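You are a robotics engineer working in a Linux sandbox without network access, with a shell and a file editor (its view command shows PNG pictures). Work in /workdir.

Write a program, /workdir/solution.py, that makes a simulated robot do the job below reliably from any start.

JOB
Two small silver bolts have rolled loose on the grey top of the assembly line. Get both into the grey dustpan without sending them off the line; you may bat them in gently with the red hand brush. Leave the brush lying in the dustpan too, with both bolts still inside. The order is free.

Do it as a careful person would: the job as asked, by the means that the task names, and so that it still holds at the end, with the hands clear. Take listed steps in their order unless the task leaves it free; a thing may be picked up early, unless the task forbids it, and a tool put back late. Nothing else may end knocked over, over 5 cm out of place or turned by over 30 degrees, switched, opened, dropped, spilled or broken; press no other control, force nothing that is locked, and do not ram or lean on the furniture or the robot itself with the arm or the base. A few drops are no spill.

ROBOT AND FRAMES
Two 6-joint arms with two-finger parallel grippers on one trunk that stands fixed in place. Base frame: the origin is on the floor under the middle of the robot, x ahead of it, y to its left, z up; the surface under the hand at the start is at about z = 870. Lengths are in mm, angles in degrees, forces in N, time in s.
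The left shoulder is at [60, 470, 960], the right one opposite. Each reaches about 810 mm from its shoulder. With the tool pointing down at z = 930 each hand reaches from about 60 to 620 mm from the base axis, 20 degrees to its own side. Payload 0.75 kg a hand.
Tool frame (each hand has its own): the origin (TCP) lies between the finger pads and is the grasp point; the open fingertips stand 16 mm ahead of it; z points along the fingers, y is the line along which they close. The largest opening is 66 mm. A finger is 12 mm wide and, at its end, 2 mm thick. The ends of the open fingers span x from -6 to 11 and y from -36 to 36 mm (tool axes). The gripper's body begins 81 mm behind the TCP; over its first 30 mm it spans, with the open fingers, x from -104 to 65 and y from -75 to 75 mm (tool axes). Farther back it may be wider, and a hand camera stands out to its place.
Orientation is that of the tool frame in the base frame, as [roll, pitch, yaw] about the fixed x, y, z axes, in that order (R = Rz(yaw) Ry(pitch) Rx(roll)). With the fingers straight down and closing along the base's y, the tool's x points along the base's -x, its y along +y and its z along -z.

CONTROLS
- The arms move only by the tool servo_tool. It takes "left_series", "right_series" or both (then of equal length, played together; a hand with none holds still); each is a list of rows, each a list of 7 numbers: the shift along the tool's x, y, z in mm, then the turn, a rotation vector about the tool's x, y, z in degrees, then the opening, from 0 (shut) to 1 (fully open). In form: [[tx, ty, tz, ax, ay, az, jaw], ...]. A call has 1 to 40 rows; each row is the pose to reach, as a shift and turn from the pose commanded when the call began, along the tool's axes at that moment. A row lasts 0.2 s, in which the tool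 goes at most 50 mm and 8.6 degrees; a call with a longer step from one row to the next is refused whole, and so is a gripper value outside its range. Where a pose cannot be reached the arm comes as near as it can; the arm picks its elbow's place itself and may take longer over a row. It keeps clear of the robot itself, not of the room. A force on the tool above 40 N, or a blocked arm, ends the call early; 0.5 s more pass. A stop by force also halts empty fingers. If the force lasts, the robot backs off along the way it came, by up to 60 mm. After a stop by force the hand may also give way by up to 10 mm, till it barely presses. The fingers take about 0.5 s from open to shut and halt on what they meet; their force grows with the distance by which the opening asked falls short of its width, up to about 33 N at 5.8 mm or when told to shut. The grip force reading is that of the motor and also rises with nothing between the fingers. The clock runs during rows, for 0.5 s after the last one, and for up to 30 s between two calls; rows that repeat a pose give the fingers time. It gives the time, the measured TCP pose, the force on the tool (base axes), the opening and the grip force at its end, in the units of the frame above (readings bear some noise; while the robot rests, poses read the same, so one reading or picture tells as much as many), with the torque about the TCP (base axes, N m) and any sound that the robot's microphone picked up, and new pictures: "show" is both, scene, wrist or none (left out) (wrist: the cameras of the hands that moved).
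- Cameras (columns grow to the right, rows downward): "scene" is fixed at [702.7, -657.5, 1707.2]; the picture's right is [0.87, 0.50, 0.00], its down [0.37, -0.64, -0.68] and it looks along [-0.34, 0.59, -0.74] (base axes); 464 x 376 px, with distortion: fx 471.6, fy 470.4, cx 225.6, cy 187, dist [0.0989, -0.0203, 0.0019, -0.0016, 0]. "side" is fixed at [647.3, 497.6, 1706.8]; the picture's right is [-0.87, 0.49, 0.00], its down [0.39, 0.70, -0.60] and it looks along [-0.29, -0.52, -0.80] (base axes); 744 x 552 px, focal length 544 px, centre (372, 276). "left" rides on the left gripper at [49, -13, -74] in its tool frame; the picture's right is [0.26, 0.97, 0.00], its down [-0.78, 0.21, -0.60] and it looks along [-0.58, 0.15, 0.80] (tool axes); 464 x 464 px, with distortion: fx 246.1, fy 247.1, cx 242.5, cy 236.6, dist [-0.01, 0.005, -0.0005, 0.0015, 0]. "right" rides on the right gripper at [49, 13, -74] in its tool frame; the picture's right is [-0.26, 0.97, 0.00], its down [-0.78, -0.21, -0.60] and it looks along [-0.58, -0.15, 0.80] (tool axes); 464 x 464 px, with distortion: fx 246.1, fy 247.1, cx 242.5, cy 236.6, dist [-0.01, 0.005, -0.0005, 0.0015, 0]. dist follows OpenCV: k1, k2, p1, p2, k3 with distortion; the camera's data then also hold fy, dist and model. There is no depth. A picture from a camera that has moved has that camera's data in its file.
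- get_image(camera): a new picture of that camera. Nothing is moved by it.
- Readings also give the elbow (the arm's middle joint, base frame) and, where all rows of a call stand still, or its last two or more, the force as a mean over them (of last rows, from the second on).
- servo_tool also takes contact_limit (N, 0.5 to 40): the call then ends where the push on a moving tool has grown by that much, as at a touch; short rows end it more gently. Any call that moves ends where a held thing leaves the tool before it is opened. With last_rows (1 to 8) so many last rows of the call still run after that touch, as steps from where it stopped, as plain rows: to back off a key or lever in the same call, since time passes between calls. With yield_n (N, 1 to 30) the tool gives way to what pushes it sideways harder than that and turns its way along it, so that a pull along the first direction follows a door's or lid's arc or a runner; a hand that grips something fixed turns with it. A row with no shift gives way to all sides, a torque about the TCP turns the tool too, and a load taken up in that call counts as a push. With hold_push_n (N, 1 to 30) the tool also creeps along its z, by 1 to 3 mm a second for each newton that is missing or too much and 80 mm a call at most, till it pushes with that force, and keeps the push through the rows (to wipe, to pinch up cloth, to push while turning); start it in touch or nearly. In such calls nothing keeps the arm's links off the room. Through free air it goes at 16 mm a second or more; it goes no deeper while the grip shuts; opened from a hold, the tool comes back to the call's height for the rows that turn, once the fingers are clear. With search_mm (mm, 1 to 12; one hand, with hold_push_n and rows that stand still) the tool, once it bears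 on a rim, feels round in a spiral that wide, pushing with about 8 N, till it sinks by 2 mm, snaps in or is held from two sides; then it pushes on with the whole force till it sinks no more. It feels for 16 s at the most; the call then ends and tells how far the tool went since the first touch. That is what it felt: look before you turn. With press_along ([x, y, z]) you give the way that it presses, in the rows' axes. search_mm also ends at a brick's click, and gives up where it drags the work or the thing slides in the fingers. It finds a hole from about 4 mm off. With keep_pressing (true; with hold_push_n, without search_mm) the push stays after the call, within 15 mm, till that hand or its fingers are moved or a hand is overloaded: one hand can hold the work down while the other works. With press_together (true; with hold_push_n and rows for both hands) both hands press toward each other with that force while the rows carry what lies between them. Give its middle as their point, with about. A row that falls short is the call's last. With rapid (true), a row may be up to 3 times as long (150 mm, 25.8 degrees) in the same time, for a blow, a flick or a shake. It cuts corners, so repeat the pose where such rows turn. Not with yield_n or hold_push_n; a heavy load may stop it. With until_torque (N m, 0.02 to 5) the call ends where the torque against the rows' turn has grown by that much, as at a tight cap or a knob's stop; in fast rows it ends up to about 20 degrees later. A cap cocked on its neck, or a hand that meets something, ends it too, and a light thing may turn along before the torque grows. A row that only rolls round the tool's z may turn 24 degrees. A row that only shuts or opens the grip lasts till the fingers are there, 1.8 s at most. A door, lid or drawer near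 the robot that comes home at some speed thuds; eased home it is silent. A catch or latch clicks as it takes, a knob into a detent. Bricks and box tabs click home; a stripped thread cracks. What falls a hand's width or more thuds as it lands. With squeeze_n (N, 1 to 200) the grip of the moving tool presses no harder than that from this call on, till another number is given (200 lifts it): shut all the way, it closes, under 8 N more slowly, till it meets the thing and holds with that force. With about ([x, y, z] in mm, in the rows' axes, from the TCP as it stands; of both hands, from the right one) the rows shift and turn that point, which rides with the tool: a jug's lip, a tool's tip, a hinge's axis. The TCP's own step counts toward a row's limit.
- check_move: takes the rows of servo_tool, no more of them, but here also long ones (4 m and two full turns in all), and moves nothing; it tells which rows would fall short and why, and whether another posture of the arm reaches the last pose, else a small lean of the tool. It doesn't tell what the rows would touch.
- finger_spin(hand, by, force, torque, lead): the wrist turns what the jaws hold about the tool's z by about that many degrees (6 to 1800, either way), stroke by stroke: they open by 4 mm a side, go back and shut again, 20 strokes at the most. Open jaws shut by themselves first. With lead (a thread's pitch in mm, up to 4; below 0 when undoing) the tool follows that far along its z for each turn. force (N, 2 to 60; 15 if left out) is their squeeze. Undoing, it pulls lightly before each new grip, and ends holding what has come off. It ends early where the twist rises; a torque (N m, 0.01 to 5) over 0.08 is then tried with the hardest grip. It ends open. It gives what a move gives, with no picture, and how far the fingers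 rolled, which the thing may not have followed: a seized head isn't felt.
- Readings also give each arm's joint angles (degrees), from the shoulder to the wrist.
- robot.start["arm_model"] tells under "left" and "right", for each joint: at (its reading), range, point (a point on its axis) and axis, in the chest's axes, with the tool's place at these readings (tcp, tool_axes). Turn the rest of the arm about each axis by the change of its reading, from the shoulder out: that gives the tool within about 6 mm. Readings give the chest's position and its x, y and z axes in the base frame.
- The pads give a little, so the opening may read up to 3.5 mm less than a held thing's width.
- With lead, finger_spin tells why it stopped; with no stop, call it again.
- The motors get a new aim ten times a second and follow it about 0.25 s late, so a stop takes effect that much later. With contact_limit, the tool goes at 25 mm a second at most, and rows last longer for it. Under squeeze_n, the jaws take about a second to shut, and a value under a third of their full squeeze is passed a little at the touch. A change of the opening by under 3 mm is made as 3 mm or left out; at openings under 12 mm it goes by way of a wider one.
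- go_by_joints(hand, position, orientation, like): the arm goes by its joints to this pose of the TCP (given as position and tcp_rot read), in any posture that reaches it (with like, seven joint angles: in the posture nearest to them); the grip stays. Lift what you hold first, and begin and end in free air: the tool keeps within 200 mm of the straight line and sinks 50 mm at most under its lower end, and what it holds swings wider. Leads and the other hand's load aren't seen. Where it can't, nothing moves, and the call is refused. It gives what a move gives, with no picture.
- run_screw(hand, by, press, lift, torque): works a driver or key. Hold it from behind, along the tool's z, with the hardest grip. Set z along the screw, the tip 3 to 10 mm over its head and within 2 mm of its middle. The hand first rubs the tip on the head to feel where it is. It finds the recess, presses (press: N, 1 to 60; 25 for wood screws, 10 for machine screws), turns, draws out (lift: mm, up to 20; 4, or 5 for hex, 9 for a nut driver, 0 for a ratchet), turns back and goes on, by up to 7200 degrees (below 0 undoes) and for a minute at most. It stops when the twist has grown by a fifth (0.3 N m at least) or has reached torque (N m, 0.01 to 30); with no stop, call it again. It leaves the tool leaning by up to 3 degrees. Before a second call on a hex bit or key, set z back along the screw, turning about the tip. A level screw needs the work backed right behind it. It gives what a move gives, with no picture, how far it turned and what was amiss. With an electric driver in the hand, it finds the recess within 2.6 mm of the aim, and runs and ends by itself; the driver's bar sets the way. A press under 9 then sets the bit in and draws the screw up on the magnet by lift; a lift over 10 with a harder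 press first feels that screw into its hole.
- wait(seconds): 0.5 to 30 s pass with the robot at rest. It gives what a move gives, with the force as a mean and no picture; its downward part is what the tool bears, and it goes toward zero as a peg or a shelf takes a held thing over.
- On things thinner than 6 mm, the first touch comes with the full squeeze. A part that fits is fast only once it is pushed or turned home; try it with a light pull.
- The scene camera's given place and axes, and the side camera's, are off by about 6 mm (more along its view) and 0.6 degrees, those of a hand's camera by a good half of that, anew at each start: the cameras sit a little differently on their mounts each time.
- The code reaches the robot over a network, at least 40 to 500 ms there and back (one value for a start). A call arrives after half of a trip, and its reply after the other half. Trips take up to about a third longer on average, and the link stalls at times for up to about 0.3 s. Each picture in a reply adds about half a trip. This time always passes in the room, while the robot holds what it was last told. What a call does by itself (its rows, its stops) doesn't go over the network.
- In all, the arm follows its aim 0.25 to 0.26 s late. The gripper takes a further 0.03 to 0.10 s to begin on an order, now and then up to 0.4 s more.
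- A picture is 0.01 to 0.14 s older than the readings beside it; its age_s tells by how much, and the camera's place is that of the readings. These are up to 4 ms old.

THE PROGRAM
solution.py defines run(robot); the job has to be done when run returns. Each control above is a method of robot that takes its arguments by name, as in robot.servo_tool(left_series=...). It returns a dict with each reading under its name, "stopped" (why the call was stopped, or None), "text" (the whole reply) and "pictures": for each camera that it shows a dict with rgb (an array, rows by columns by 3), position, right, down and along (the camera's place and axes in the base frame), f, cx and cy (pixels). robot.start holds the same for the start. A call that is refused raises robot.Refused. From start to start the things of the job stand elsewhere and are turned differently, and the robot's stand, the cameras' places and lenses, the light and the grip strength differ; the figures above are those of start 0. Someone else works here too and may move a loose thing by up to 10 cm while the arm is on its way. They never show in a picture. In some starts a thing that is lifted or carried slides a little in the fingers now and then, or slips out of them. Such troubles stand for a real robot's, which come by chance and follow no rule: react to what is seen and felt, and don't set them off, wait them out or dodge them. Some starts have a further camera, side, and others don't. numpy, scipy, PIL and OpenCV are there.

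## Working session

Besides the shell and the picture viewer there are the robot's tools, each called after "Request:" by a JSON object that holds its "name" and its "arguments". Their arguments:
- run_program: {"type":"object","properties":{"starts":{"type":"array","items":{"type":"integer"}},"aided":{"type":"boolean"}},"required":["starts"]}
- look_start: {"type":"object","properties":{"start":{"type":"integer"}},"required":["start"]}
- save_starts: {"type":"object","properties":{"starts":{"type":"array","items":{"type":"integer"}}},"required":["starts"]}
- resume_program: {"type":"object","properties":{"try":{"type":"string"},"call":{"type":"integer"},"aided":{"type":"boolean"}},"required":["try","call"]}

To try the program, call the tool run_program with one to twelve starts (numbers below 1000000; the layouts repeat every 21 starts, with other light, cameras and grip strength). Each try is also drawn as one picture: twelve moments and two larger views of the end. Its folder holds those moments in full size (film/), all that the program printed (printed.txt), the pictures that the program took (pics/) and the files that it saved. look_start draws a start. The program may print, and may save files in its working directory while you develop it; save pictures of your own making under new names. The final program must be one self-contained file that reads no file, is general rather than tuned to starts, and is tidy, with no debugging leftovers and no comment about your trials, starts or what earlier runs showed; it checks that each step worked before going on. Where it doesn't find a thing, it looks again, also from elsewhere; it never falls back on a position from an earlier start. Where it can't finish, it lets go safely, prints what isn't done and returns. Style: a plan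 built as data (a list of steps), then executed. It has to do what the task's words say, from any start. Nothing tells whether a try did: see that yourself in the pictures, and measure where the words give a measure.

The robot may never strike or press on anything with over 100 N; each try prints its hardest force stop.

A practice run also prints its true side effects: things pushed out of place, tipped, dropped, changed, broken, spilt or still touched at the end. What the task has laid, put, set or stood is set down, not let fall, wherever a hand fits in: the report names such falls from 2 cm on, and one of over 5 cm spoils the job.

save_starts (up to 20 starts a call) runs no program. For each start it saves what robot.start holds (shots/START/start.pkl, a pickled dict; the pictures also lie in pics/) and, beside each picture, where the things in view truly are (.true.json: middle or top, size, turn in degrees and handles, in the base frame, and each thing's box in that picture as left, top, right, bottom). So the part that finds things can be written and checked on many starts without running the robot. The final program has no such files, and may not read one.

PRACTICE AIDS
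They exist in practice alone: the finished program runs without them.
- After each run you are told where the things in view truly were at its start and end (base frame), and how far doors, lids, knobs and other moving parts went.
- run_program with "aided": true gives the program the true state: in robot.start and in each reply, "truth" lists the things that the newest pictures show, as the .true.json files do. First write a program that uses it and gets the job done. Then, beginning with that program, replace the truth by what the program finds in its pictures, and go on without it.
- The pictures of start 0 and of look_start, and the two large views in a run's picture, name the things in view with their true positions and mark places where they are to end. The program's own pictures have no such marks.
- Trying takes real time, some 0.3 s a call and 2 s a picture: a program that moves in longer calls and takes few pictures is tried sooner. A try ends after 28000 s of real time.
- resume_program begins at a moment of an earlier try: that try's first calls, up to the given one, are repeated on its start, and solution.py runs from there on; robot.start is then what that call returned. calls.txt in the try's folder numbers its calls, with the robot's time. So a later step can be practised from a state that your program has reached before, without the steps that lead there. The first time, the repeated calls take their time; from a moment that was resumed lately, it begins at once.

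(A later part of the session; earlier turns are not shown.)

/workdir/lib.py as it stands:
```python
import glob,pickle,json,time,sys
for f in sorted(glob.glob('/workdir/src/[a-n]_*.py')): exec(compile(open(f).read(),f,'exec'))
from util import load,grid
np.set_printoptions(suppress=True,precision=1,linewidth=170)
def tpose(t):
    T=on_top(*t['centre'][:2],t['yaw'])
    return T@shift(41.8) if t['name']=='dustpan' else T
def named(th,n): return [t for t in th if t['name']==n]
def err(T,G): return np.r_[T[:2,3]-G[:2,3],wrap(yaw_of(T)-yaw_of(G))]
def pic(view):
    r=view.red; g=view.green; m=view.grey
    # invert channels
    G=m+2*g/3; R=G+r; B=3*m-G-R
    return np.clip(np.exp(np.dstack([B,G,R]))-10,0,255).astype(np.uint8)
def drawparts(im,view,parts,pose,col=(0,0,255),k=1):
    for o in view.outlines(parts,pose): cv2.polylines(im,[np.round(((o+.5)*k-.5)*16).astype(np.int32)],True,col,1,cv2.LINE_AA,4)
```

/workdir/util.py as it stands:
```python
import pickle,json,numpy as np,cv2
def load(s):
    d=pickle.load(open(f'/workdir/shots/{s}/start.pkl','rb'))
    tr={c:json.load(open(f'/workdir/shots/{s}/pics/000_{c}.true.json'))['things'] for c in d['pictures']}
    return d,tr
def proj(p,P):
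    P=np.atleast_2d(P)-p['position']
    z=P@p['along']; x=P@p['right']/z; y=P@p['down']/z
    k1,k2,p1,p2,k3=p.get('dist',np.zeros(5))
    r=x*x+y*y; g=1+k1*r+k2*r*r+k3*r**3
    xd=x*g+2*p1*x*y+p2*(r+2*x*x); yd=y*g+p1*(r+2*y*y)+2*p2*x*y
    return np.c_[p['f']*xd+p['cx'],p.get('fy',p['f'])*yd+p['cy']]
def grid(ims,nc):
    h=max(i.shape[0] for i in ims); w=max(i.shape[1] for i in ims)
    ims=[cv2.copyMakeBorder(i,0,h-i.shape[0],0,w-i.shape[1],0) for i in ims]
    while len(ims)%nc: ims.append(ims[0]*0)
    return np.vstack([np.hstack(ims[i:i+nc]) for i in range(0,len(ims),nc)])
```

```bash
cd /workdir; cat src/g_scene.py src/h_plans.py
```

```text
# --------------------------------------------------------------- the scene

CELL = 3.0
MAP = top_grid(CELL)
CLUTTER_HEIGHT = 100.0


class Scene:
    """What is known of the line and of the things on it."""

    def __init__(self):
        self.pan = None
        self.brush = None
        self.bolts = []
        self.bare_votes = np.zeros(MAP.shape[:2])
        self.other_votes = np.zeros(MAP.shape[:2])
        self.near, self.far = 200.0, 720.0      # the line's edges

    def on_line(self, points):
        return (points[..., 0] > self.near) & (points[..., 0] < self.far)

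    def in_pan(self, points, margin=0.0):
        """Whether each point lies over the pan's floor."""
        x, y, _ = carry(invert(self.pan), points).T
        return (x > PAN_BACK + margin) & (x < PAN_LIP - margin) & (abs(y) < PAN_SIDE - margin)

    def stowed_bolts(self):
        return [bolt for bolt in self.bolts if self.in_pan(bolt[:3, 3])]

    def loose_bolts(self):
        return [bolt for bolt in self.bolts if not self.in_pan(bolt[:3, 3])]

    def brush_stowed(self):
        if self.brush is None:
            return False
        head = carry(self.brush, [(x, 0, BRUSH_AXIS) for x in (0, 35, 70)])
        return self.in_pan(head, 5).all() and head[:, 2].max() < TOP + BRUSH_AXIS + 20

    def move_pan(self, pose):
        """The pan has been seen at this pose; what lies in it is expected to have gone along."""
        change = pose @ invert(self.pan)
        self.bolts = self.loose_bolts() + [change @ bolt for bolt in self.stowed_bolts()]
        self.pan = pose

    def study(self, view):
        """Take in the line and the bolts from a picture; pan and brush are taken as known."""
        lip_lines = [box((x,), (-PAN_SIDE, PAN_SIDE), (0, 5)) for x in (PAN_LIP, PAN_FRONT)]
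        hidden = view.silhouette(PAN_WALLS + lip_lines, self.pan, 4)
        if self.brush is not None:
            hidden |= view.silhouette(BRUSH_PARTS, self.brush, 5)
        self.map_top(view, hidden | view.silhouette([PAN_BASE], self.pan, 4))
        found = find_bolts(view, hidden, self.on_line)

        def ruled_out(bolt):
            points = carry(bolt, box((-24, 0, 24), (-16, 0, 16), (5,)))
            covered, shows = view.sample(hidden, points)
            return (shows & (covered < 0.01)).all() and np.linalg.norm(bolt[:3, 3] - view.pose[:3, 3]) < 350

        self.bolts = found + [bolt for bolt in self.bolts
                              if not ruled_out(bolt) and all(apart(bolt, other) > 22 for other in found)]
        return found

    def map_top(self, view, hidden):
        """Vote on where the bare top lies, and place the line's edges by the votes."""
        grey, shows = view.sample(view.grey, MAP)
        green = view.sample(cv2.GaussianBlur(view.green, (0, 0), 2.0), MAP)[0]
        shows &= (view.sample(hidden, MAP)[0] < 0.01) & view.steep(MAP)
        sure = shows & (abs(MAP[..., 0] - self.pan[0, 3]) < 130)
        if sure.sum() < 1500:
            return
        bare = (abs(grey - np.median(grey[sure])) < 0.45) & (abs(green - np.median(green[sure])) < 0.022)
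        self.bare_votes += shows & bare
        self.other_votes += shows & ~bare
        profile = self.bare_votes.sum(1) - 0.7 * self.other_votes.sum(1)
        rows, middle = MAP[:, 0, 0], int((self.pan[0, 3] - MAP[0, 0, 0]) / CELL)
        self.far = rows[middle + np.cumsum(profile[middle:]).argmax()]
        self.near = rows[middle - np.cumsum(profile[middle::-1]).argmax()]


class Room:
    """The heights of what stands on the line, to keep the hands clear of it."""

    def __init__(self, scene, brush=True, without_bolt=None):
        clutter = (scene.other_votes > 2 * scene.bare_votes) & scene.on_line(MAP)
        for pose, middle, half in ((scene.pan, -42, (215, 160)), (scene.brush, 0, (180, 65))):
            if pose is not None:
                local = carry(invert(on_top(*pose[:2, 3], yaw_of(pose)) @ shift(middle)), MAP)
                clutter &= (abs(local[..., :2]) > half).any(-1)
        self.heights = CLUTTER_HEIGHT * ndimage.binary_opening(clutter, np.ones((15, 15))).astype(np.float32)
        self.heights[MAP[..., 0] > scene.far + 5] = 1000
        self.widened = {}
        if scene.pan is not None:
            self.add(PAN_WALLS, scene.pan)
        if brush and scene.brush is not None:
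            self.add(BRUSH_PARTS, scene.brush)
        for bolt in scene.bolts:
            if bolt is not without_bolt:
                self.add(BOLT_PARTS, bolt)

    def add(self, parts, pose):
        for part in parts:
            corners = carry(pose, part)
            outline = cv2.convexHull(np.round((corners - MAP[0, 0])[:, 1::-1] / CELL * 16).astype(np.int32))
            layer = cv2.fillConvexPoly(np.zeros_like(self.heights), outline, corners[:, 2].max() - TOP, shift=4)
            self.heights = np.maximum(self.heights, layer)

    def clears(self, points, margin, grounded=0):
        """Whether the points keep the margin; the first so many may touch the top or the pan's floor."""
        if margin not in self.widened:
            size = 2 * int(margin / CELL) + 1
            self.widened[margin] = cv2.dilate(self.heights, cv2.getStructuringElement(cv2.MORPH_ELLIPSE, (size, size)))
        cells = np.clip(np.round((points - MAP[0, 0])[:, :2] / CELL).astype(int), 0, np.subtract(MAP.shape[:2], 1))
        free = points[:, 2] - TOP - margin
        free[:grounded] = np.maximum(free[:grounded], 8.0)
        return (free >= self.widened[margin][cells[:, 0], cells[:, 1]]).all()

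    def crowding(self, points, grounded):
        """A cost for the nearness of other things; infinite where the points would hit them."""
        cost = np.inf
        for margin, price in ((2, 60), (4, 35), (7, 15), (10, 6), (13, 0)):
            if not self.clears(points, margin, grounded):
                break
            cost = price
        return cost


# ---------------------------------------------------------------- planning

BOLT_GRIP = np.array([3.2, 0.0, 12.0])      # where a bolt's middle lies between the pads
BRUSH_BALANCE = 35.0                        # where the brush balances along its length
LEANS = (-30, -20, -10, 0, 8, 16, 24, 30, 35, 40, 44, 47, 50, 52)
BRUSH_DOTS = dots(BRUSH_PARTS)


@functools.lru_cache(maxsize=None)
def hand_dots(sign, opening):
    """Points on a hand, those of the fingers first, and how many these are."""
    fingers = dots(finger_parts(opening), 5.0)
    return np.vstack([fingers, dots(body_parts(sign), 10.0)]), len(fingers)


def hand_crowding(room, arm, grasp):
    points, fingers = hand_dots(arm.sign, round(grasp.opening / 2) * 2)
    return room.crowding(carry(grasp.pose, points), fingers)


def cheapest(options, surcharge):
    """Of (cost, item) pairs, the one whose cost is least with its surcharge; (inf, None) if none will do."""
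    best = np.inf, None
    for cost, item in sorted(options, key=lambda option: option[0]):
        if cost >= best[0]:
            break
        total = cost + surcharge(item)
        if total < best[0]:
            best = total, item
    return best


def within_reach(arm, options):
    if not options:
        return []
    poses = np.array([grasp.pose for _, grasp in options])
    reached, joints = arm.reaches(poses), arm.joints_for(poses)
    strain = (0.1 * abs(joints[:, 3]) + 0.06 * abs(joints[:, 5]) + 0.05 * abs(joints[:, 5] - arm.joints[5])
              + 0.6 * np.maximum(EASY_ELBOW - 5 - joints[:, 2], 0) + np.maximum(joints[:, 4] - 105, 0))
    return [(cost + extra, grasp) for (cost, grasp), extra, fine in zip(options, strain, reached) if fine]


def standing(hand, x, y, height, points):
    """The hand with its bolt grip over (x, y) and the lowest of the points at that height."""
    grip = carry(hand, BOLT_GRIP)
    return shift(x - grip[0], y - grip[1], TOP + height - carry(hand, points)[:, 2].min()) @ hand


def plan_bolt_grasp(scene, arm, bolt):
    """Across the shank if that can be done, else end to end or askew."""
    floor = PAN_FLOOR if abs(carry(invert(scene.pan), bolt[:3, 3]) - (23, 0, 0)).max() < 110 else 0.0
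    options = []
    for angle, lean, roll, spare in itertools.product(np.arange(0, 360, 7.5), LEANS, (-7, 0, 7), (24, 14)):
        skew = abs(wrap(angle, 180))
        opening = 32 * np.sin(np.radians(skew)) + 13 * np.cos(np.radians(skew)) + spare
        pose = standing(hand_turn(yaw_of(bolt) + angle, lean, roll), *bolt[:2, 3], floor, finger_parts(opening)[roll > 0])
        cost = np.interp(skew, (0, 15, 30, 60, 78, 90), (0, 3, 18, 75, 45, 35))
        options.append((cost + 0.3 * abs(lean) + 2 * abs(roll) + 1.5 * (24 - spare), Grasp(pose, opening)))
    room = Room(scene, without_bolt=bolt)
    return cheapest(within_reach(arm, options), lambda grasp: hand_crowding(room, arm, grasp))


def plan_bolt_release(scene, arm, brush_place):
    """Deep in the pan, away from the other bolt and from where the brush is to go."""
    room = Room(scene)
    keep_off = [(bolt[:3, 3], 48) for bolt in scene.stowed_bolts()]
    if brush_place is not None:
        keep_off += [(point, 52) for point in carry(brush_place, [(x, 0, 0) for x in range(0, 131, 10)])]
    lowest = np.vstack([FINGERTIP, carry(arm.load.held, BOLT_PARTS[0])])
    level = np.degrees(np.arctan2(-arm.load.grasp.pose[2, 0], -arm.load.grasp.pose[2, 2]))
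    options = []
    for x, y in itertools.product(range(-50, 51, 10), range(-90, 91, 10)):
        spot = carry(scene.pan, (x, y, 0))
        lack = max([0] + [distance - np.linalg.norm((spot - other)[:2]) for other, distance in keep_off])
        spot_cost = 2 * lack + 0.1 * (x + 50) + 0.8 * max(x - 15, 0)
        for heading, lean in itertools.product(range(-90, 91, 15), LEANS[3:]):
            pose = standing(hand_turn(arm.bearing(spot) + heading, lean), *spot[:2], PAN_FLOOR + 2, lowest)
            options += [(spot_cost + 0.1 * lean + 0.35 * abs(lean - level) + 2.5 * drop,
                         Grasp(shift(z=drop) @ pose, min(arm.width + 16, OPEN))) for drop in (0, 8)]
    return cheapest(within_reach(arm, options), lambda grasp: hand_crowding(room, arm, grasp))


def brush_grasps(arm, brush):
    """Across the head of an upright brush, or across the handle of any."""
    options = []
    for x, flip, lean, roll in itertools.product((-110, -85, -60, -35, 20, 35, 50, 65, 80, 95, 110), (0, 180),
                                                 LEANS, (-40, -30, -20, -10, 0, 10, 20, 30, 40)):
        if x > 0 and (abs(brush[2, 2]) < 0.9 or abs(roll) > 10):
            continue
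        point = carry(brush, (x, 0, 56 if x > 0 else 61.7 - x / 21))
        hand = hand_turn(yaw_of(brush) + flip, lean, roll)
        pose = shift(*(point - carry(hand, (2, 0, 0)))) @ hand
        pose[2, 3] += max(TOP + PAN_FLOOR + 2 - carry(pose, np.vstack(finger_parts(OPEN)))[:, 2].min(), 0)
        if np.linalg.norm(pose[:3, 3] - point) < 9:
            cost = 0.6 * abs(x - BRUSH_BALANCE) + 0.25 * abs(lean) + (2.5 if x > 0 else 0.6) * abs(roll)
            options.append((cost, Grasp(pose, OPEN if x > 0 else 54.0)))
    return within_reach(arm, options)


def brush_places(scene, room, rest):
    """Costs and poses of the brush in the pan: its head on the floor, its middle near the pan's."""
    shape = carry(rest, BRUSH_DOTS)
    foot = carry(rest, np.vstack(BRISTLES + BRUSH_HEAD))
    places = []
    for yaw, x, y in itertools.product(range(0, 360, 12), range(-48, 61, 12), range(-72, 73, 12)):
        pose = scene.pan @ shift(x, y, PAN_FLOOR) @ turn("z", yaw)
        if scene.in_pan(carry(pose, foot)).all():
            end = np.array([x - 23, y]) - 142 * turn("z", yaw)[:2, 0]
            overhang = max((abs(end) - (107, PAN_SIDE)).max(), 0)
            cost = 0.3 * np.hypot(x - 10, y) + 0.2 * overhang + room.crowding(carry(pose, shape), len(shape))
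            places.append((cost, pose @ rest))
    return [place for place in places if place[0] < np.inf]


def rest_of(brush):
    """The way of lying on a level floor that is nearest to the brush's present one."""
    return max(BRUSH_RESTS, key=lambda rest: rest[2, :3] @ brush[2, :3])


def plan_brush_release(room, arm, places, held, opening):
    """The best pose of a hand that holds the brush like this, to leave it at one of the places."""
    options = [(cost + 15 * (1 + pose[2, 2]), Grasp(pose, opening))
               for cost, pose in ((cost, place @ invert(held)) for cost, place in places)]
    return cheapest(within_reach(arm, options), lambda grasp: hand_crowding(room, arm, grasp))


def plan_brush(scene, arm):
    """The cheapest grasp of the brush from which it can be laid in the pan: cost, grasp and place."""
    room, beside = Room(scene, brush=False), Room(scene)
    places = brush_places(scene, room, rest_of(scene.brush))

    def release_for(grasp):
        return plan_brush_release(room, arm, places, invert(grasp.pose) @ scene.brush, grasp.opening)

    def surcharge(grasp):
        points, fingers = hand_dots(arm.sign, OPEN)
        crowding = hand_crowding(room, arm, grasp) + beside.crowding(carry(grasp.pose, points[fingers:]), 0) / 2
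        return crowding if crowding == np.inf else crowding + release_for(grasp)[0]

    cost, grasp = cheapest(brush_grasps(arm, scene.brush), surcharge)
    return cost, grasp, grasp and release_for(grasp)[1].pose @ invert(grasp.pose) @ scene.brush
```

```bash
cd /workdir; cat src/i_job.py src/z_dev.py
```

```text
# ----------------------------------------------------------------- the job

# Ways to look at a spot: the side to come from, the hand's spin, its least lean and its distance.
PAN_VIEWS = ((0, 0, 6, 240), (25, 80, 15, 210), (-25, -80, 15, 210), (0, 0, 30, 190))
WATCH = (0, 0, 32, 410)
BRUSH_VIEWS = ((0, 0, 2, 270), (0, 60, 2, 270), (0, -60, 2, 270), (0, 0, 10, 300))


class Job:
    def __init__(self, robot):
        self.left, self.right = self.arms = Arm(robot, "left"), Arm(robot, "right")
        self.scene = Scene()
        self.brush_planned = False
        self.brush_place = None     # where the brush is to lie, in the pan's frame
        self.delivered = 0          # how many times a bolt has been set in the pan

    def other(self, arm):
        return self.left if arm is self.right else self.right

    def nearest_arm(self, pose):
        return min(self.arms, key=lambda arm: np.linalg.norm(pose[:2, 3] - arm.shoulder[:2]))

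    def holder_of(self, parts):
        return next((arm for arm in self.arms if arm.load and arm.load.parts is parts), None)

    # -------------------------------------------------------------- moving

    def hand_points(self, arm):
        points = hand_dots(arm.sign, round(max(arm.opening, arm.width) / 2) * 2)[0]
        if not arm.load:
            return points
        return np.vstack([points, carry(arm.load.held, BRUSH_DOTS if arm.load.parts is BRUSH_PARTS else BOLT_PARTS[0])])

    def lifted(self, arm, pose, level):
        """The pose, raised till the hand and its load are that far over the top."""
        points, result, height = self.hand_points(arm), pose, 0.0
        for _ in range(4):
            lack = TOP + level - carry(result, points)[:, 2].min()
            if lack < 1:
                break
            height += lack
            result = arm.raised(pose, height)
        return result

    def travel(self, arm, goal):
        """Up, across and down to the goal, by the lowest way that is clear."""
        room, points = Room(self.scene), self.hand_points(arm)
        for margin, level in itertools.product((14, 3), (45, 70, 85, 100, 125, 160, 200)):
            stops = [self.lifted(arm, pose, level) for pose in (arm.pose, goal)]
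            way = np.linspace(*(arm.joints_for(stop) for stop in stops), 40)
            if all(room.clears(carry(arm.pose_at(joints), points), margin) for joints in way):
                break
        other = self.other(arm)
        way = np.vstack([np.linspace(arm.joints, way[0], 4), way[::3], np.linspace(way[-1], arm.joints_for(goal), 4)])
        if min(arm.gap(joints, other) for joints in way) < min(20, arm.gap(arm.joints, other) - 1):
            if other.load or alike(other.pose, self.home(other), 30):
                raise Setback("the arms are in each other's way")
            self.park(other)
        previous = arm.pose
        for stop in stops + [goal]:
            if abs(change_of(invert(previous) @ stop)).max() > 8:
                arm.move(stop, 0.7 if arm.load else 1.0)
                previous = stop

    def touch_down(self, arm, pose):
        """Lower the fingers till they bear on what lies under them."""
        arm.settle(arm.raised(pose, 14), 2.0)
        arm.move(shift(z=-2) @ pose, touching=True)
        for depth in (6, 10, 14, 18):
            before = arm.pose[2, 3]
            arm.move(shift(z=-depth) @ pose, touching=True)
            if before - arm.pose[2, 3] < 2.0:
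                arm.ease()
                return
        raise Setback("the fingers found no ground")

    def let_go(self, arm, release, press):
        """Lower the load to its place and that much further, open the fingers and lift them clear."""
        self.travel(arm, arm.raised(release.pose, 30))
        arm.settle(arm.raised(release.pose, 14), 3.0, 0.7)
        if arm.width < LEAST_GRIP:
            raise Setback("the load slipped out of the fingers")
        arm.move(shift(z=-press) @ release.pose, touching=True)
        arm.load = None
        arm.grip(release.opening)
        arm.move(arm.raised(arm.pose, 25), 0.7, touching=True)
        arm.move(self.lifted(arm, arm.pose, 100))

    def put_back(self, arm):
        """Set the load down where it was taken."""
        self.let_go(arm, arm.load.grasp, 0)

    def stand_aside(self, arm):
        """Make way for the other arm, watching the pan if it is known."""
        if arm.calibrated:
            self.travel(arm, self.viewpoint(arm, self.scene.pan[:3, 3], WATCH))
        else:
            self.park(arm)

    def home(self, arm):
        return shift(290, -450 * arm.sign, 1140) @ hand_turn(0)

    def park(self, arm):
        self.travel(arm, self.home(arm))

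    def use(self, arm):
        """Give the line to this arm."""
        self.stand_aside(self.other(arm))
        if not arm.calibrated:
            self.calibrate(arm)

    def recover(self):
        """After a setback: lift the hands clear, and look for what has left the fingers."""
        for arm in self.arms:
            with contextlib.suppress(Setback):
                lost = arm.load and arm.width < LEAST_GRIP
                spot = arm.pose[:3, 3]
                if lost:
                    arm.load = None
                if not arm.load and arm.opening == 0:
                    arm.grip(min(arm.width + 16, OPEN))
                if not arm.load:
                    arm.move(self.lifted(arm, arm.pose, 110), 0.7, touching=True)
                arm.align()
                if lost:
                    self.observe(self.look_at(arm, spot, PAN_VIEWS[0]))

    # ------------------------------------------------------------- looking

    def viewpoint(self, arm, point, way):
        """A pose that points the fingers at a spot of the top, as steeply as is easy to reach."""
        side, spin, least_lean, distance = way
        options = []
        for lean, share, back in itertools.product(range(least_lean, 61, 4), (1, 0.5, 0), (0, 50, 100)):
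            pose = (shift(point[0], point[1], TOP) @ hand_turn(arm.bearing(point) + share * side, lean)
                    @ turn("z", spin) @ shift(0.3 * (distance + back) - 27, 0, -distance - back))
            strain = 2 * max(EASY_ELBOW - arm.joints_for(pose)[2], 0)
            options += [(lean + 20 * (1 - share) + back / 10 + strain, pose)] if arm.reaches(pose) else []
        room, points = Room(self.scene), hand_dots(arm.sign, OPEN)[0]
        other = self.other(arm)

        def hindrance(pose):
            blocked = other.load and arm.gap(arm.joints_for(pose), other) < 30
            return 0 if room.clears(carry(pose, points), 25) and not blocked else np.inf

        pose = cheapest(options, hindrance)[1]
        if pose is None:
            raise Setback(f"the {arm.side} hand has no way to look there")
        return pose

    def look_at(self, arm, point, way):
        arm.opening = OPEN
        self.travel(arm, self.viewpoint(arm, point, way))
        return arm.look()

    def over(self, arm, pose, level):
        """A place above the pose from which the hand's camera sees where the fingers are to go."""
        return self.lifted(arm, shift(*(-70 * pose[:2, 2])) @ pose, level)

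    def calibrate(self, arm):
        """Measure the arm's offsets from several views of the pan."""
        scene, known, views, records = self.scene, self.scene.pan, [], []
        for y in (0, 200, -100, 400):
            if scene.pan is None:
                sighting = find_pan(self.look_at(arm, (540, -arm.sign * y), (0, 0, 2, 260)))
                scene.pan = sighting and sighting.pose
        if scene.pan is None:
            raise Setback("the dustpan was not found")
        for way in PAN_VIEWS + ((15, 40, 25, 220), (-15, -40, 25, 220)):
            views.append(self.look_at(arm, carry(scene.pan, (20, 0, 0)), way))
            sighting = find_pan(views[-1], scene.pan)
            if sighting:
                if not alike(sighting.pose, scene.pan, 45):
                    scene.pan = sighting.pose
                records.append((views[-1], sighting))
            if len(records) == 4:
                break
        arm.measure_mount(views)
        while len(records) >= 3:
            pan, misfits = arm.measure_offsets(records, scene.pan)
            if misfits.max() < 7:
                if self.other(arm).calibrated and alike(pan, known, 35):
                    arm.base, pan = known @ invert(pan), known
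                scene.pan, arm.calibrated = pan, True
                for view in views:
                    self.observe(arm.place_view(view, view.joints, view.camera))
                return
            del records[misfits.argmax()]
        raise Setback(f"the {arm.side} hand's views of the dustpan do not agree")

    def observe(self, view):
        """Bring the scene up to date with a picture of an empty hand."""
        scene, brush = self.scene, find_brush(view)
        if scene.brush is not None and brush_share(view, scene.brush) > 0.5 and brush_match(view, scene.brush) < 0.15:
            scene.brush = None
        if brush is not None and (scene.brush is None or brush_share(view, brush) > 0.7):
            scene.brush = brush
        scene.study(view)

    def watch_pan(self, arm):
        """Have the other hand see whether the pan is still where this one is about to set its load."""
        scene, watcher = self.scene, self.other(arm)
        for way in (WATCH, (20, 0, 26, 380), (-20, 0, 26, 380)):
            view = self.look_at(watcher, scene.pan[:3, 3], way)
            view = view.without(finger_parts(arm.width) + body_parts(arm.sign), arm.pose)
            sighting = find_pan(view.without(arm.load.parts, arm.pose @ arm.load.held), scene.pan)
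            if sighting:
                if not alike(sighting.pose, scene.pan, 16):
                    scene.move_pan(sighting.pose)
                return
        raise Setback("the dustpan was not found again")

    def inspect_pan(self, arm, satisfied):
        """Look into the pan from one side after another, till it shows what is hoped for."""
        scene = self.scene
        for way in PAN_VIEWS:
            view = self.look_at(arm, carry(scene.pan, (10, 0, 0)), way)
            brush = find_brush(view)
            sighting = find_pan(view if brush is None else view.without(BRUSH_PARTS, brush), scene.pan)
            if sighting:
                scene.move_pan(sighting.pose)
                self.observe(view)
                if satisfied():
                    return
        raise Setback("the dustpan does not show what was put into it")

    def search(self, found, arms):
        """Look along the line, then again from other sides, till something is found."""
        scene = self.scene
        for (y, spin), arm, share in itertools.product(((250, 0), (130, 70), (480, 0), (330, -70)), arms, (0.5, 0.84, 0.2)):
            if found():
                return
            self.use(arm)
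            point = scene.near + share * (scene.far - scene.near), -arm.sign * y
            self.observe(self.look_at(arm, point, (-arm.bearing(point), spin, 2, 220)))

    # ----------------------------------------------------------- the bolts

    def follow_bolt(self, view, bolt):
        self.observe(view)
        near = [other for other in self.scene.loose_bolts() if apart(other, bolt) < 40]
        if not near:
            raise Setback("the bolt is no longer where it was seen")
        return min(near, key=lambda other: apart(other, bolt))

    def take_bolt(self):
        scene = self.scene
        self.search(scene.loose_bolts, self.arms)
        if not scene.loose_bolts():
            raise Setback("no loose bolt was found")
        bolt = min(scene.loose_bolts(), key=lambda bolt: plan_bolt_grasp(scene, self.nearest_arm(bolt), bolt)[0])
        arm = self.nearest_arm(bolt)
        self.use(arm)
        bolt = self.follow_bolt(self.look_at(arm, bolt[:3, 3], (0, 0, 10, 140)), bolt)
        grasp = plan_bolt_grasp(scene, arm, bolt)[1]
        if grasp:
            self.travel(arm, self.over(arm, grasp.pose, 70))
            bolt = self.follow_bolt(arm.look(), bolt)
            grasp = plan_bolt_grasp(scene, arm, bolt)[1]
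        if not grasp:
            raise Setback("the fingers cannot get at the bolt")
        arm.opening = grasp.opening
        self.travel(arm, arm.raised(grasp.pose, 35))
        self.touch_down(arm, grasp.pose)
        arm.grip(0)
        if not LEAST_GRIP < arm.width < 38:
            raise Setback("the fingers missed the bolt")
        scene.bolts = [other for other in scene.bolts if other is not bolt]
        arm.load = Load(BOLT_PARTS, invert(grasp.pose) @ bolt, grasp)
        return arm

    def bolt_release(self, arm):
        place = None if self.brush_place is None else self.scene.pan @ self.brush_place
        release = plan_bolt_release(self.scene, arm, place)[1]
        if not release:
            self.put_back(arm)
            raise Setback("no place for the bolt is within reach")
        return release

    def stow_bolt(self):
        scene = self.scene
        arm = self.holder_of(BOLT_PARTS) or self.take_bolt()
        release, pan, count = self.bolt_release(arm), scene.pan, len(scene.stowed_bolts())
        self.travel(arm, arm.raised(release.pose, 45))
        self.watch_pan(arm)
        if scene.pan is not pan:
            release = self.bolt_release(arm)
        self.let_go(arm, release, 0)
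        self.delivered += 1
        expected = on_top(*carry(release.pose, BOLT_GRIP)[:2], yaw_of(release.pose))
        scene.bolts.append(expected)
        self.inspect_pan(arm, lambda: sum(not np.array_equal(bolt[:2, :2], expected[:2, :2]) for bolt in scene.stowed_bolts()) > count)

    def bolts_stowed(self, count):
        """Whether so many bolts lie in the pan, and no sighting outside it casts doubt on them."""
        scene = self.scene
        return (scene.pan is not None and len(scene.stowed_bolts()) >= count
                and (self.delivered >= count or len(scene.loose_bolts()) <= 2 - count))

    # ----------------------------------------------------------- the brush

    def sight_brush(self):
        """Find the brush, and see all of it with the arm that is to take it."""
        scene = self.scene
        for way in BRUSH_VIEWS:
            self.search(lambda: scene.brush is not None, self.arms[::-1])
            if scene.brush is None:
                break
            arm = self.nearest_arm(scene.brush)
            self.use(arm)
            view = self.look_at(arm, carry(scene.brush, (0, 0, BRUSH_AXIS)), way)
            self.observe(view)
            if scene.brush is not None and brush_share(view, scene.brush) > 0.7 and brush_match(view, scene.brush) > 0.75:
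                return arm
        raise Setback("the brush was not found")

    def reserve_brush_place(self):
        place = plan_brush(self.scene, self.sight_brush())[2]
        self.brush_place = None if place is None else invert(self.scene.pan) @ place
        self.brush_planned = True

    def take_brush(self, arm):
        scene = self.scene
        grasp = plan_brush(scene, arm)[1]
        if not grasp:
            raise Setback("the brush cannot be brought to the pan")
        self.travel(arm, self.over(arm, grasp.pose, 110))
        view = arm.look()
        seen = fit_brush(view, scene.brush, (4, 4, 0, 0, 0, 1.5))[1]
        if brush_match(view, seen) < 0.7 or apart(seen, scene.brush) > 15:
            self.observe(view)
            raise Setback("the brush is no longer where it was seen")
        grasp = grasp._replace(pose=seen @ invert(scene.brush) @ grasp.pose)
        scene.brush, arm.opening = seen, grasp.opening
        self.travel(arm, arm.raised(grasp.pose, 50))
        arm.settle(arm.raised(grasp.pose, 28), 3.0)
        arm.move(grasp.pose)
        if abs(arm.pose - grasp.pose)[:3, 3].max() > 4:
            arm.move(grasp.pose)
        arm.grip(0)
        if not 15 < arm.width < 45:
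            raise Setback("the fingers missed the brush")
        arm.load, scene.brush = Load(BRUSH_PARTS, invert(arm.pose) @ seen, grasp._replace(pose=arm.pose)), None

    def check_grip(self, arm):
        """See how the brush sits in the fingers now."""
        view, hand = arm.look(), arm.pose
        fits = [fit_brush(view, hand @ turn("y", droop) @ arm.load.held, (5, 0, 4, 0, 4, 0), hand) for droop in (0, -20, 20)]
        pose = max(fits, key=lambda fit: fit[0])[1]
        if arm.width < 15 or brush_match(view, pose) < 0.6:
            raise Setback("the brush has slipped")
        arm.load = arm.load._replace(held=invert(hand) @ pose)

    def brush_release(self, arm):
        room, load = Room(self.scene), arm.load
        places = brush_places(self.scene, room, rest_of(load.grasp.pose @ load.held))
        release = plan_brush_release(room, arm, places, load.held, load.grasp.opening)[1]
        if not release:
            self.put_back(arm)
            raise Setback("no place for the brush is within reach")
        return release

    def stow_brush(self):
        scene = self.scene
        arm = self.holder_of(BRUSH_PARTS)
        if not arm:
            arm = self.sight_brush()
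            if scene.brush_stowed():
                return
            self.take_brush(arm)
        arm.move(self.lifted(arm, arm.pose, 25), 0.7)
        self.check_grip(arm)
        self.travel(arm, self.lifted(arm, self.brush_release(arm).pose, 45))
        self.watch_pan(arm)
        self.check_grip(arm)
        release = self.brush_release(arm)
        place = release.pose @ arm.load.held
        self.let_go(arm, release, 3)
        scene.brush = place
        self.inspect_pan(arm, lambda: scene.brush is not place)


# ---------------------------------------------------------------- the plan

Step = namedtuple("Step", "name action done")
TRIES = 6


def make_plan(job):
    return [
        Step("find the dustpan with the right hand", lambda: job.use(job.right), lambda: job.right.calibrated),
        Step("choose the brush's place in it", job.reserve_brush_place, lambda: job.brush_planned),
        Step("find the dustpan with the left hand", lambda: job.use(job.left), lambda: job.left.calibrated),
        Step("put one bolt in the dustpan", job.stow_bolt, lambda: job.bolts_stowed(1)),
        Step("put the other bolt in the dustpan", job.stow_bolt, lambda: job.bolts_stowed(2)),
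        Step("lay the brush in the dustpan", job.stow_brush, job.scene.brush_stowed),
    ]


def run(robot):
    job = Job(robot)
    plan = make_plan(job)
    tries = dict.fromkeys(plan, 0)
    job.recover()
    while True:
        step = next((step for step in plan if not step.done() and tries[step] < TRIES), None)
        if step is None:
            break
        tries[step] += 1
        try:
            step.action()
        except Setback as setback:
            print(f"Setback in '{step.name}': {setback}")
            job.recover()
    for arm in job.arms:
        with contextlib.suppress(Setback):
            if arm.load:
                job.put_back(arm)
            job.park(arm)
    undone = [step.name for step in plan if not step.done()]
    print("Not done: " + "; ".join(undone) if undone else "Both bolts and the brush lie in the dustpan.")


# ---- development wrapper
import pickle, time, traceback, sys
_run = run
_LOG, _TXT, _ST = [], open("dev.txt", "w"), {'where': {}}
np.set_printoptions(suppress=True, precision=1, linewidth=200)
def _p(*a):
    print(f"[{_ST.get('n',0)} {_ST.get('t',0):.0f}]", *a, file=_TXT, flush=True)
def _f(T):
    return "None" if T is None else f"({T[0,3]:.0f},{T[1,3]:.0f},{T[2,3]-TOP:.0f} y{yaw_of(T):.0f}" + (f" up{T[2,2]:.2f})" if T[2,2] < .995 else ")")
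def _truth(things):
    for t in things or []:
        if t['name'] in ('dustpan', 'hand brush', 'terminal bolt'):
            seen = _ST['where'].setdefault(t['name'], [])
            if all(np.linalg.norm(np.subtract(t['centre'], c)) > 6 for c in seen):
                seen.append(t['centre']); _p('TRUTH', t['name'], np.round(t['centre']), round(t['yaw']))
class _Proxy:
    def __init__(s, robot): s._r = robot; s.start = robot.start; s.Refused = robot.Refused; _truth(robot.start.get('truth'))
    def __getattr__(s, name):
        def call(**kw):
            try: r = getattr(s._r, name)(**kw)
            except s.Refused as e: _p('REFUSED', name, str(e)[:200]); raise
            _ST['n'] = _ST.get('n', 0) + 1; _ST['t'] = r.get('time_s', _ST.get('t', 0))
            if name == 'get_image':
                _ST['pic'] = r['pictures'][kw['camera']]; _ST['truth'] = r.get('truth'); _truth(r.get('truth'))
            if r.get('stopped'): _p('STOP', r['stopped'][:130], 'elbows', r['left_joint angles'][3], r['right_joint angles'][3])
            extra = [l for l in r['text'].split('\n') if not l.startswith(('time_s', 'left', 'right', 'chest', 'stop'))]
            if name != 'get_image' and extra and not r.get('stopped') and name != 'go_by_joints': _p('TEXT', ' | '.join(extra)[:200])
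            return r
        return call
def _wrap(owner, name, show):
    old = owner[name] if isinstance(owner, dict) else getattr(owner, name)
    def new(*a, **k):
        r = old(*a, **k)
        try:
            o = show(r, *a, **k)
            if o: _p(name, o)
        except Exception: _p(name, 'LOGERR', traceback.format_exc())
        return r
    if isinstance(owner, dict): owner[name] = new
    else: setattr(owner, name, new)
def _look(v, arm):
    job = _ST['job']; sc = job.scene; o = job.other(arm)
    _LOG.append(dict(n=_ST['n'], side=arm.side, pic=_ST['pic'], truth=_ST['truth'], pose=v.pose.copy(), clear=np.packbits(v.clear), joints=v.joints, hand=arm.pose, width=arm.width,
                     cal=arm.calibrated, pan=sc.pan, brush=sc.brush, bolts=list(sc.bolts), edges=(sc.near, sc.far), caller=[f.name for f in traceback.extract_stack()[:-2] if f.name not in ('new', 'look_at')][-3:],
                     held=arm.load.held if arm.load else None, other=(o.pose, o.width, o.load.held if o.load else None), camera=v.camera,
                     calib=(arm.base, arm.offsets.copy(), arm.camera_error, arm.mount.copy(), arm.shoulder)))
    return f"#{len(_LOG)-1} {arm.side} {_LOG[-1]['caller'][-1]} lean {np.degrees(np.arccos(-arm.pose[2,2])):.0f}"
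def _g(arm, g):
    T = g.pose
    return f"{(T[:3,3]-(0,0,TOP)).round()} lean {np.degrees(np.arccos(-T[2,2])):.0f} roll {np.degrees(np.arcsin(T[2,1])):.0f} open {g.opening:.0f} q {arm.joints_for(T).round()}"
_wrap(Arm, 'look', _look)
_wrap(Arm, 'move', lambda r, a, goal, pace=1, touching=False: f"{a.side[0]} to {(goal[:3,3]-(0,0,TOP)).round()} err {(a.pose-goal)[:3,3]} rot {np.linalg.norm(change_of(invert(goal)@a.pose)[3:]):.1f} w {a.width} el {a.joints[2]} F {np.linalg.norm(a.reading[a.side+'_force']):.0f}{' T' if touching else ''}")
_wrap(Arm, 'ease', lambda r, a: f"z {a.pose[2,3]-TOP:.1f} F {a.reading[a.side+'_force']}")
_wrap(Arm, 'grip', lambda r, a, o: f"{a.side[0]} {o:.0f} -> {a.width} z {a.pose[2,3]-TOP:.1f} F {np.linalg.norm(a.reading[a.side+'_force']):.0f}")
_wrap(Arm, 'measure_offsets', lambda r, a, rec, pan: f"{a.side} off {a.offsets} cam {change_of(a.camera_error)} mount {a.mount} pan {_f(r[0])} misfit {r[1]} scores {[round(float(s.score),2) for v,s in rec]}")
_wrap(Scene, 'study', lambda r, s, v: f"found {' '.join(_f(b) for b in r)} known {len(s.stowed_bolts())}+{len(s.loose_bolts())} edges {s.near:.0f} {s.far:.0f} brush {_f(s.brush)}")
_wrap(Job, 'check_grip', lambda r, j, a: f"{change_of(a.load.held @ invert(_ST['h0']))} match {brush_match(_ST['v'], a.pose @ a.load.held):.2f}")
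_wrap(Job, 'take_brush', lambda r, j, a: _ST.update(h0=a.load.held))
_wrap(Arm, 'place_view', lambda r, *a: _ST.update(v=r))
_G = globals()
_wrap(_G, 'find_pan', lambda r, v, e=None: r and f"{r.score:.2f} n{len(r.points)} {_f(r.pose)}" + ('' if e is None else f" d {apart(r.pose, e):.1f}") or 'NONE')
_wrap(_G, 'plan_bolt_grasp', lambda r, s, a, b: f"{_f(b)} cost {r[0]:.0f} " + (_g(a, r[1]) if r[1] else ''))
_wrap(_G, 'plan_bolt_release', lambda r, s, a, *x: f"cost {r[0]:.0f} " + (_g(a, r[1]) + f" in pan {carry(invert(s.pan) @ r[1].pose, BOLT_GRIP)}" if r[1] else ''))
_wrap(_G, 'plan_brush', lambda r, s, a, *x: f"cost {r[0]:.0f} " + (_g(a, r[1]) + f" u {carry(invert(s.brush), r[1].pose[:3,3])[0]:.0f} place {_f(shift(z=TOP) @ invert(s.pan) @ r[2])}" if r[1] else ''))
_wrap(Job, 'let_go', lambda r, j, a, g, p: _g(a, g))
_wrap(Job, '__init__', lambda r, j, robot: _ST.update(job=j))
_wrap(Setback, '__init__', lambda r, e, m: 'SETBACK ' + m[:110])
def run(robot):
    t = time.process_time()
    try: _run(_Proxy(robot))
    except Exception: traceback.print_exc(file=sys.stdout); _p(traceback.format_exc())
    pickle.dump(_LOG, open('log.pkl', 'wb'))
    print(f"pics {len(_LOG)} cpu {time.process_time()-t:.0f}")
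```

```bash
cd /workdir; ls runs | tail -12; for s in 9 11; do echo == $s; grep -E "TRUTH|SETBACK|STOP|check_grip|plan_brush|let_go" runs/010_start$s/dev.txt | cut -c1-220; done
```

```text
006_start1
007_start0
007_start1
007_start4
008_start4
009_start4
010_start0
010_start1
010_start10
010_start11
010_start4
010_start9
== 9
[0 0] TRUTH terminal bolt [571. 308. 875.] 143
[0 0] TRUTH dustpan [609.  52. 902.] 164
[0 0] TRUTH terminal bolt [661. 298. 875.] -18
[0 0] TRUTH hand brush [ 518. -289.  909.] 16
[23 52] plan_brush cost 79 [ 489. -293.   64.] lean 30 roll 0 open 54 q [ 24.   8. 110.  -6.  33.   7.] u -33 place (36,36,3 y-120)
[50 124] TRUTH terminal bolt [594.  51. 927.] 141
[59 139] let_go [603.  50.  29.] lean 35 roll 0 open 23 q [-35.  51.  48.  -8.  46.   1.]
[63 146] TRUTH terminal bolt [610.  49. 879.] 168
[82 184] TRUTH terminal bolt [566.  17. 927.] -43
[91 199] let_go [572.  15.  27.] lean 35 roll 0 open 23 q [-39.  50.  49.  -8.  45.   1.]
[95 206] TRUTH terminal bolt [577.   5. 879.] -43
[102 222] plan_brush cost 79 [ 488. -294.   64.] lean 30 roll 0 open 54 q [ 24.   8. 111.  -6.  33.   7.] u -33 place (36,36,3 y-120)
[112 238] TRUTH hand brush [ 516. -290.  926.] 17
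[112 238] look #21 right check_grip lean 29
[112 238] check_grip [ 4.   0.  -2.2 -0.   8.2 -0. ] match 0.97
[115 250] __init__ SETBACK the arms are in each other's way
[120 256] TRUTH hand brush [526.  43. 940.] 43
[120 256] look #22 right check_grip lean 37
[120 256] check_grip [ 5.3  0.  -2.6 -0.  13.6 -0. ] match 0.95
[124 264] TRUTH hand brush [531.  48. 937.] 44
[125 264] look #24 right check_grip lean 42
[125 264] check_grip [ 6.8  0.  -1.4  0.  14.1 -0. ] match 0.94
[132 276] let_go [507.  24.  71.] lean 44 roll 0 open 54 q [49. 40. 64. -7. 34.  6.]
[134 279] TRUTH hand brush [501.  71. 895.] 36
== 11
[0 0] TRUTH terminal bolt [649. 218. 875.] 32
[0 0] TRUTH dustpan [482. -61. 902.] -12
[0 0] TRUTH terminal bolt [549. 161. 875.] -155
[0 0] TRUTH hand brush [ 634. -276.  909.] 175
[21 44] TRUTH dustpan [462. -59. 902.] -17
[24 56] plan_brush cost 33 [ 593. -269.   57.] lean 24 roll 0 open 66 q [ 24.  32.  73. -14.  54.  33.] u 33 place (48,12,3 y-132)
[53 130] TRUTH terminal bolt [499.  -3. 932.] 157
[63 148] let_go [493. -14.  26.] lean 24 roll 0 open 22 q [-53.  55.  36.  13.  70. -29.]
[69 158] TRUTH terminal bolt [479. -21. 879.] 155
[92 208] TRUTH terminal bolt [487. -39. 923.] -41
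[103 228] let_go [458. -54.  34.] lean 24 roll 0 open 22 q [-57.  57.  31.  12.  73. -28.]
[109 238] TRUTH terminal bolt [453. -48. 878.] -43
[112 251] plan_brush cost 36 [ 593. -270.   57.] lean 24 roll 0 open 66 q [ 24.  32.  73. -14.  54.  33.] u 33 place (36,24,3 y-120)
[120 263] TRUTH hand brush [ 633. -276.  922.] 175
[120 263] look #20 right check_grip lean 23
[120 263] check_grip [ 3.  -0.   1.9 -0.   0.8  0. ] match 0.97
[125 276] TRUTH hand brush [558. -41. 946.] -130
[126 276] look #22 right check_grip lean 24
[126 276] check_grip [ 3.3 -0.   1.8 -0.   0.8 -0. ] match 0.96
[133 292] let_go [531. -69.  59.] lean 25 roll 0 open 66 q [ 39.  42.  55.   5.  59. -13.]
[135 295] TRUTH hand brush [566. -36. 913.] -131
```

```bash
cd /workdir; cat show.py ends.py ed.py; ls runs/010_start9 runs/010_start9/film; cat runs/010_start9/printed.txt
```

```text
# usage: show.py run idx idx ...   (draws beliefs on the looks of a run)
from lib import *
def vw(e):
    v=View(e['pic']); v.pose=e['pose']; v.clear=np.unpackbits(e['clear'])[:v.grey.size].reshape(v.grey.shape)>0
    v.pivot=e['hand'][:3,3]; v.doubt=np.array([3,.4,.4] if e['cal'] else [8,4,4.]); v.joints=e['joints']
    return v
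def getlog(r):
    a,_,b=str(r).partition('.')
    return pickle.load(open(sorted(glob.glob(f'/workdir/runs/{int(a):03d}_start{b or "*"}/log.pkl'))[0],'rb'))
if __name__=='__main__':
    raw='raw' in sys.argv; ims=[]
    for i in [a for a in sys.argv[1:] if a!='raw']:
        if '.' in i: L=getlog(i); continue
        e=L[int(i)]; v=vw(e); im=e['pic']['rgb'][...,::-1].copy()
        if not raw:
            if e['pan'] is not None:
                for p in v.project(carry(e['pan'],PAN_EDGE_POINTS))[0]: cv2.circle(im,tuple(int(round(x)) for x in np.clip(p,-999,999)),1,(0,255,255),-1)
            if e['brush'] is not None: drawparts(im,v,BRUSH_RED,e['brush'],(255,255,0))
            if e['held'] is not None and e['width']>15: drawparts(im,v,BRUSH_RED,e['hand']@e['held'],(0,255,0))
            for b in e['bolts']: drawparts(im,v,BOLT_PARTS,b,(255,0,255))
        cv2.putText(im,f"{i} {e['side'][0]} {e['caller'][-1]}",(4,16),0,.5,(0,255,0),1); ims.append(im)
    nc=min(len(ims),4 if len(ims)>6 else 3); g=grid(ims,nc)
    if g.shape[1]>1600: g=cv2.resize(g,None,fx=1600/g.shape[1],fy=1600/g.shape[1],interpolation=cv2.INTER_AREA)
    cv2.imwrite('/workdir/v/a.png',g)
import sys,glob,cv2,numpy as np
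from util import grid
ims=[]
for r in sys.argv[1:]:
    a,_,b=r.partition('.')
    for d in sorted(glob.glob(f'/workdir/runs/{int(a):03d}_start{b or "*"}'),key=lambda d:int(d.split('start')[1])):
        f=sorted(glob.glob(d+'/film/*'))
        im=cv2.imread(d+'/film.png')[600:,72:568].copy()
        cv2.putText(im,d.split('/')[-1],(4,16),0,.6,(0,255,0),2); ims.append(im)
g=grid(ims,3 if len(ims)<7 else 4)
if g.shape[1]>1600: g=cv2.resize(g,None,fx=1600/g.shape[1],fy=1600/g.shape[1],interpolation=cv2.INTER_AREA)
cv2.imwrite('/workdir/v/a.png',g)
class Ed:
    def __init__(s,name): s.p='/workdir/src/'+name+'.py'; s.s=open(s.p).read()
    def __enter__(s): return s
    def __exit__(s,t,*a):
        if t is None: open(s.p,'w').write(s.s)
    def rep(s,a,b):
        assert s.s.count(a)==1,(a,s.s.count(a)); s.s=s.s.replace(a,b)
    def span(s,a,b,new):
        assert s.s.count(a)==1,(a,s.s.count(a)); i=s.s.index(a); j=s.s.index(b,i+1) if b else len(s.s); s.s=s.s[:i]+new+s.s[j:]
runs/010_start9:
calls.txt
dev.txt
film
film.png
log.pkl
pics
printed.txt
solution.py

runs/010_start9/film:
00_0s.png
01_23s.png
02_43s.png
03_64s.png
04_85s.png
05_106s.png
06_128s.png
07_152s.png
08_182s.png
09_215s.png
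10_255s.png
11_298s.png
Setback in 'lay the brush in the dustpan': the arms are in each other's way
Both bolts and the brush lie in the dustpan.
pics 27 cpu 32
```

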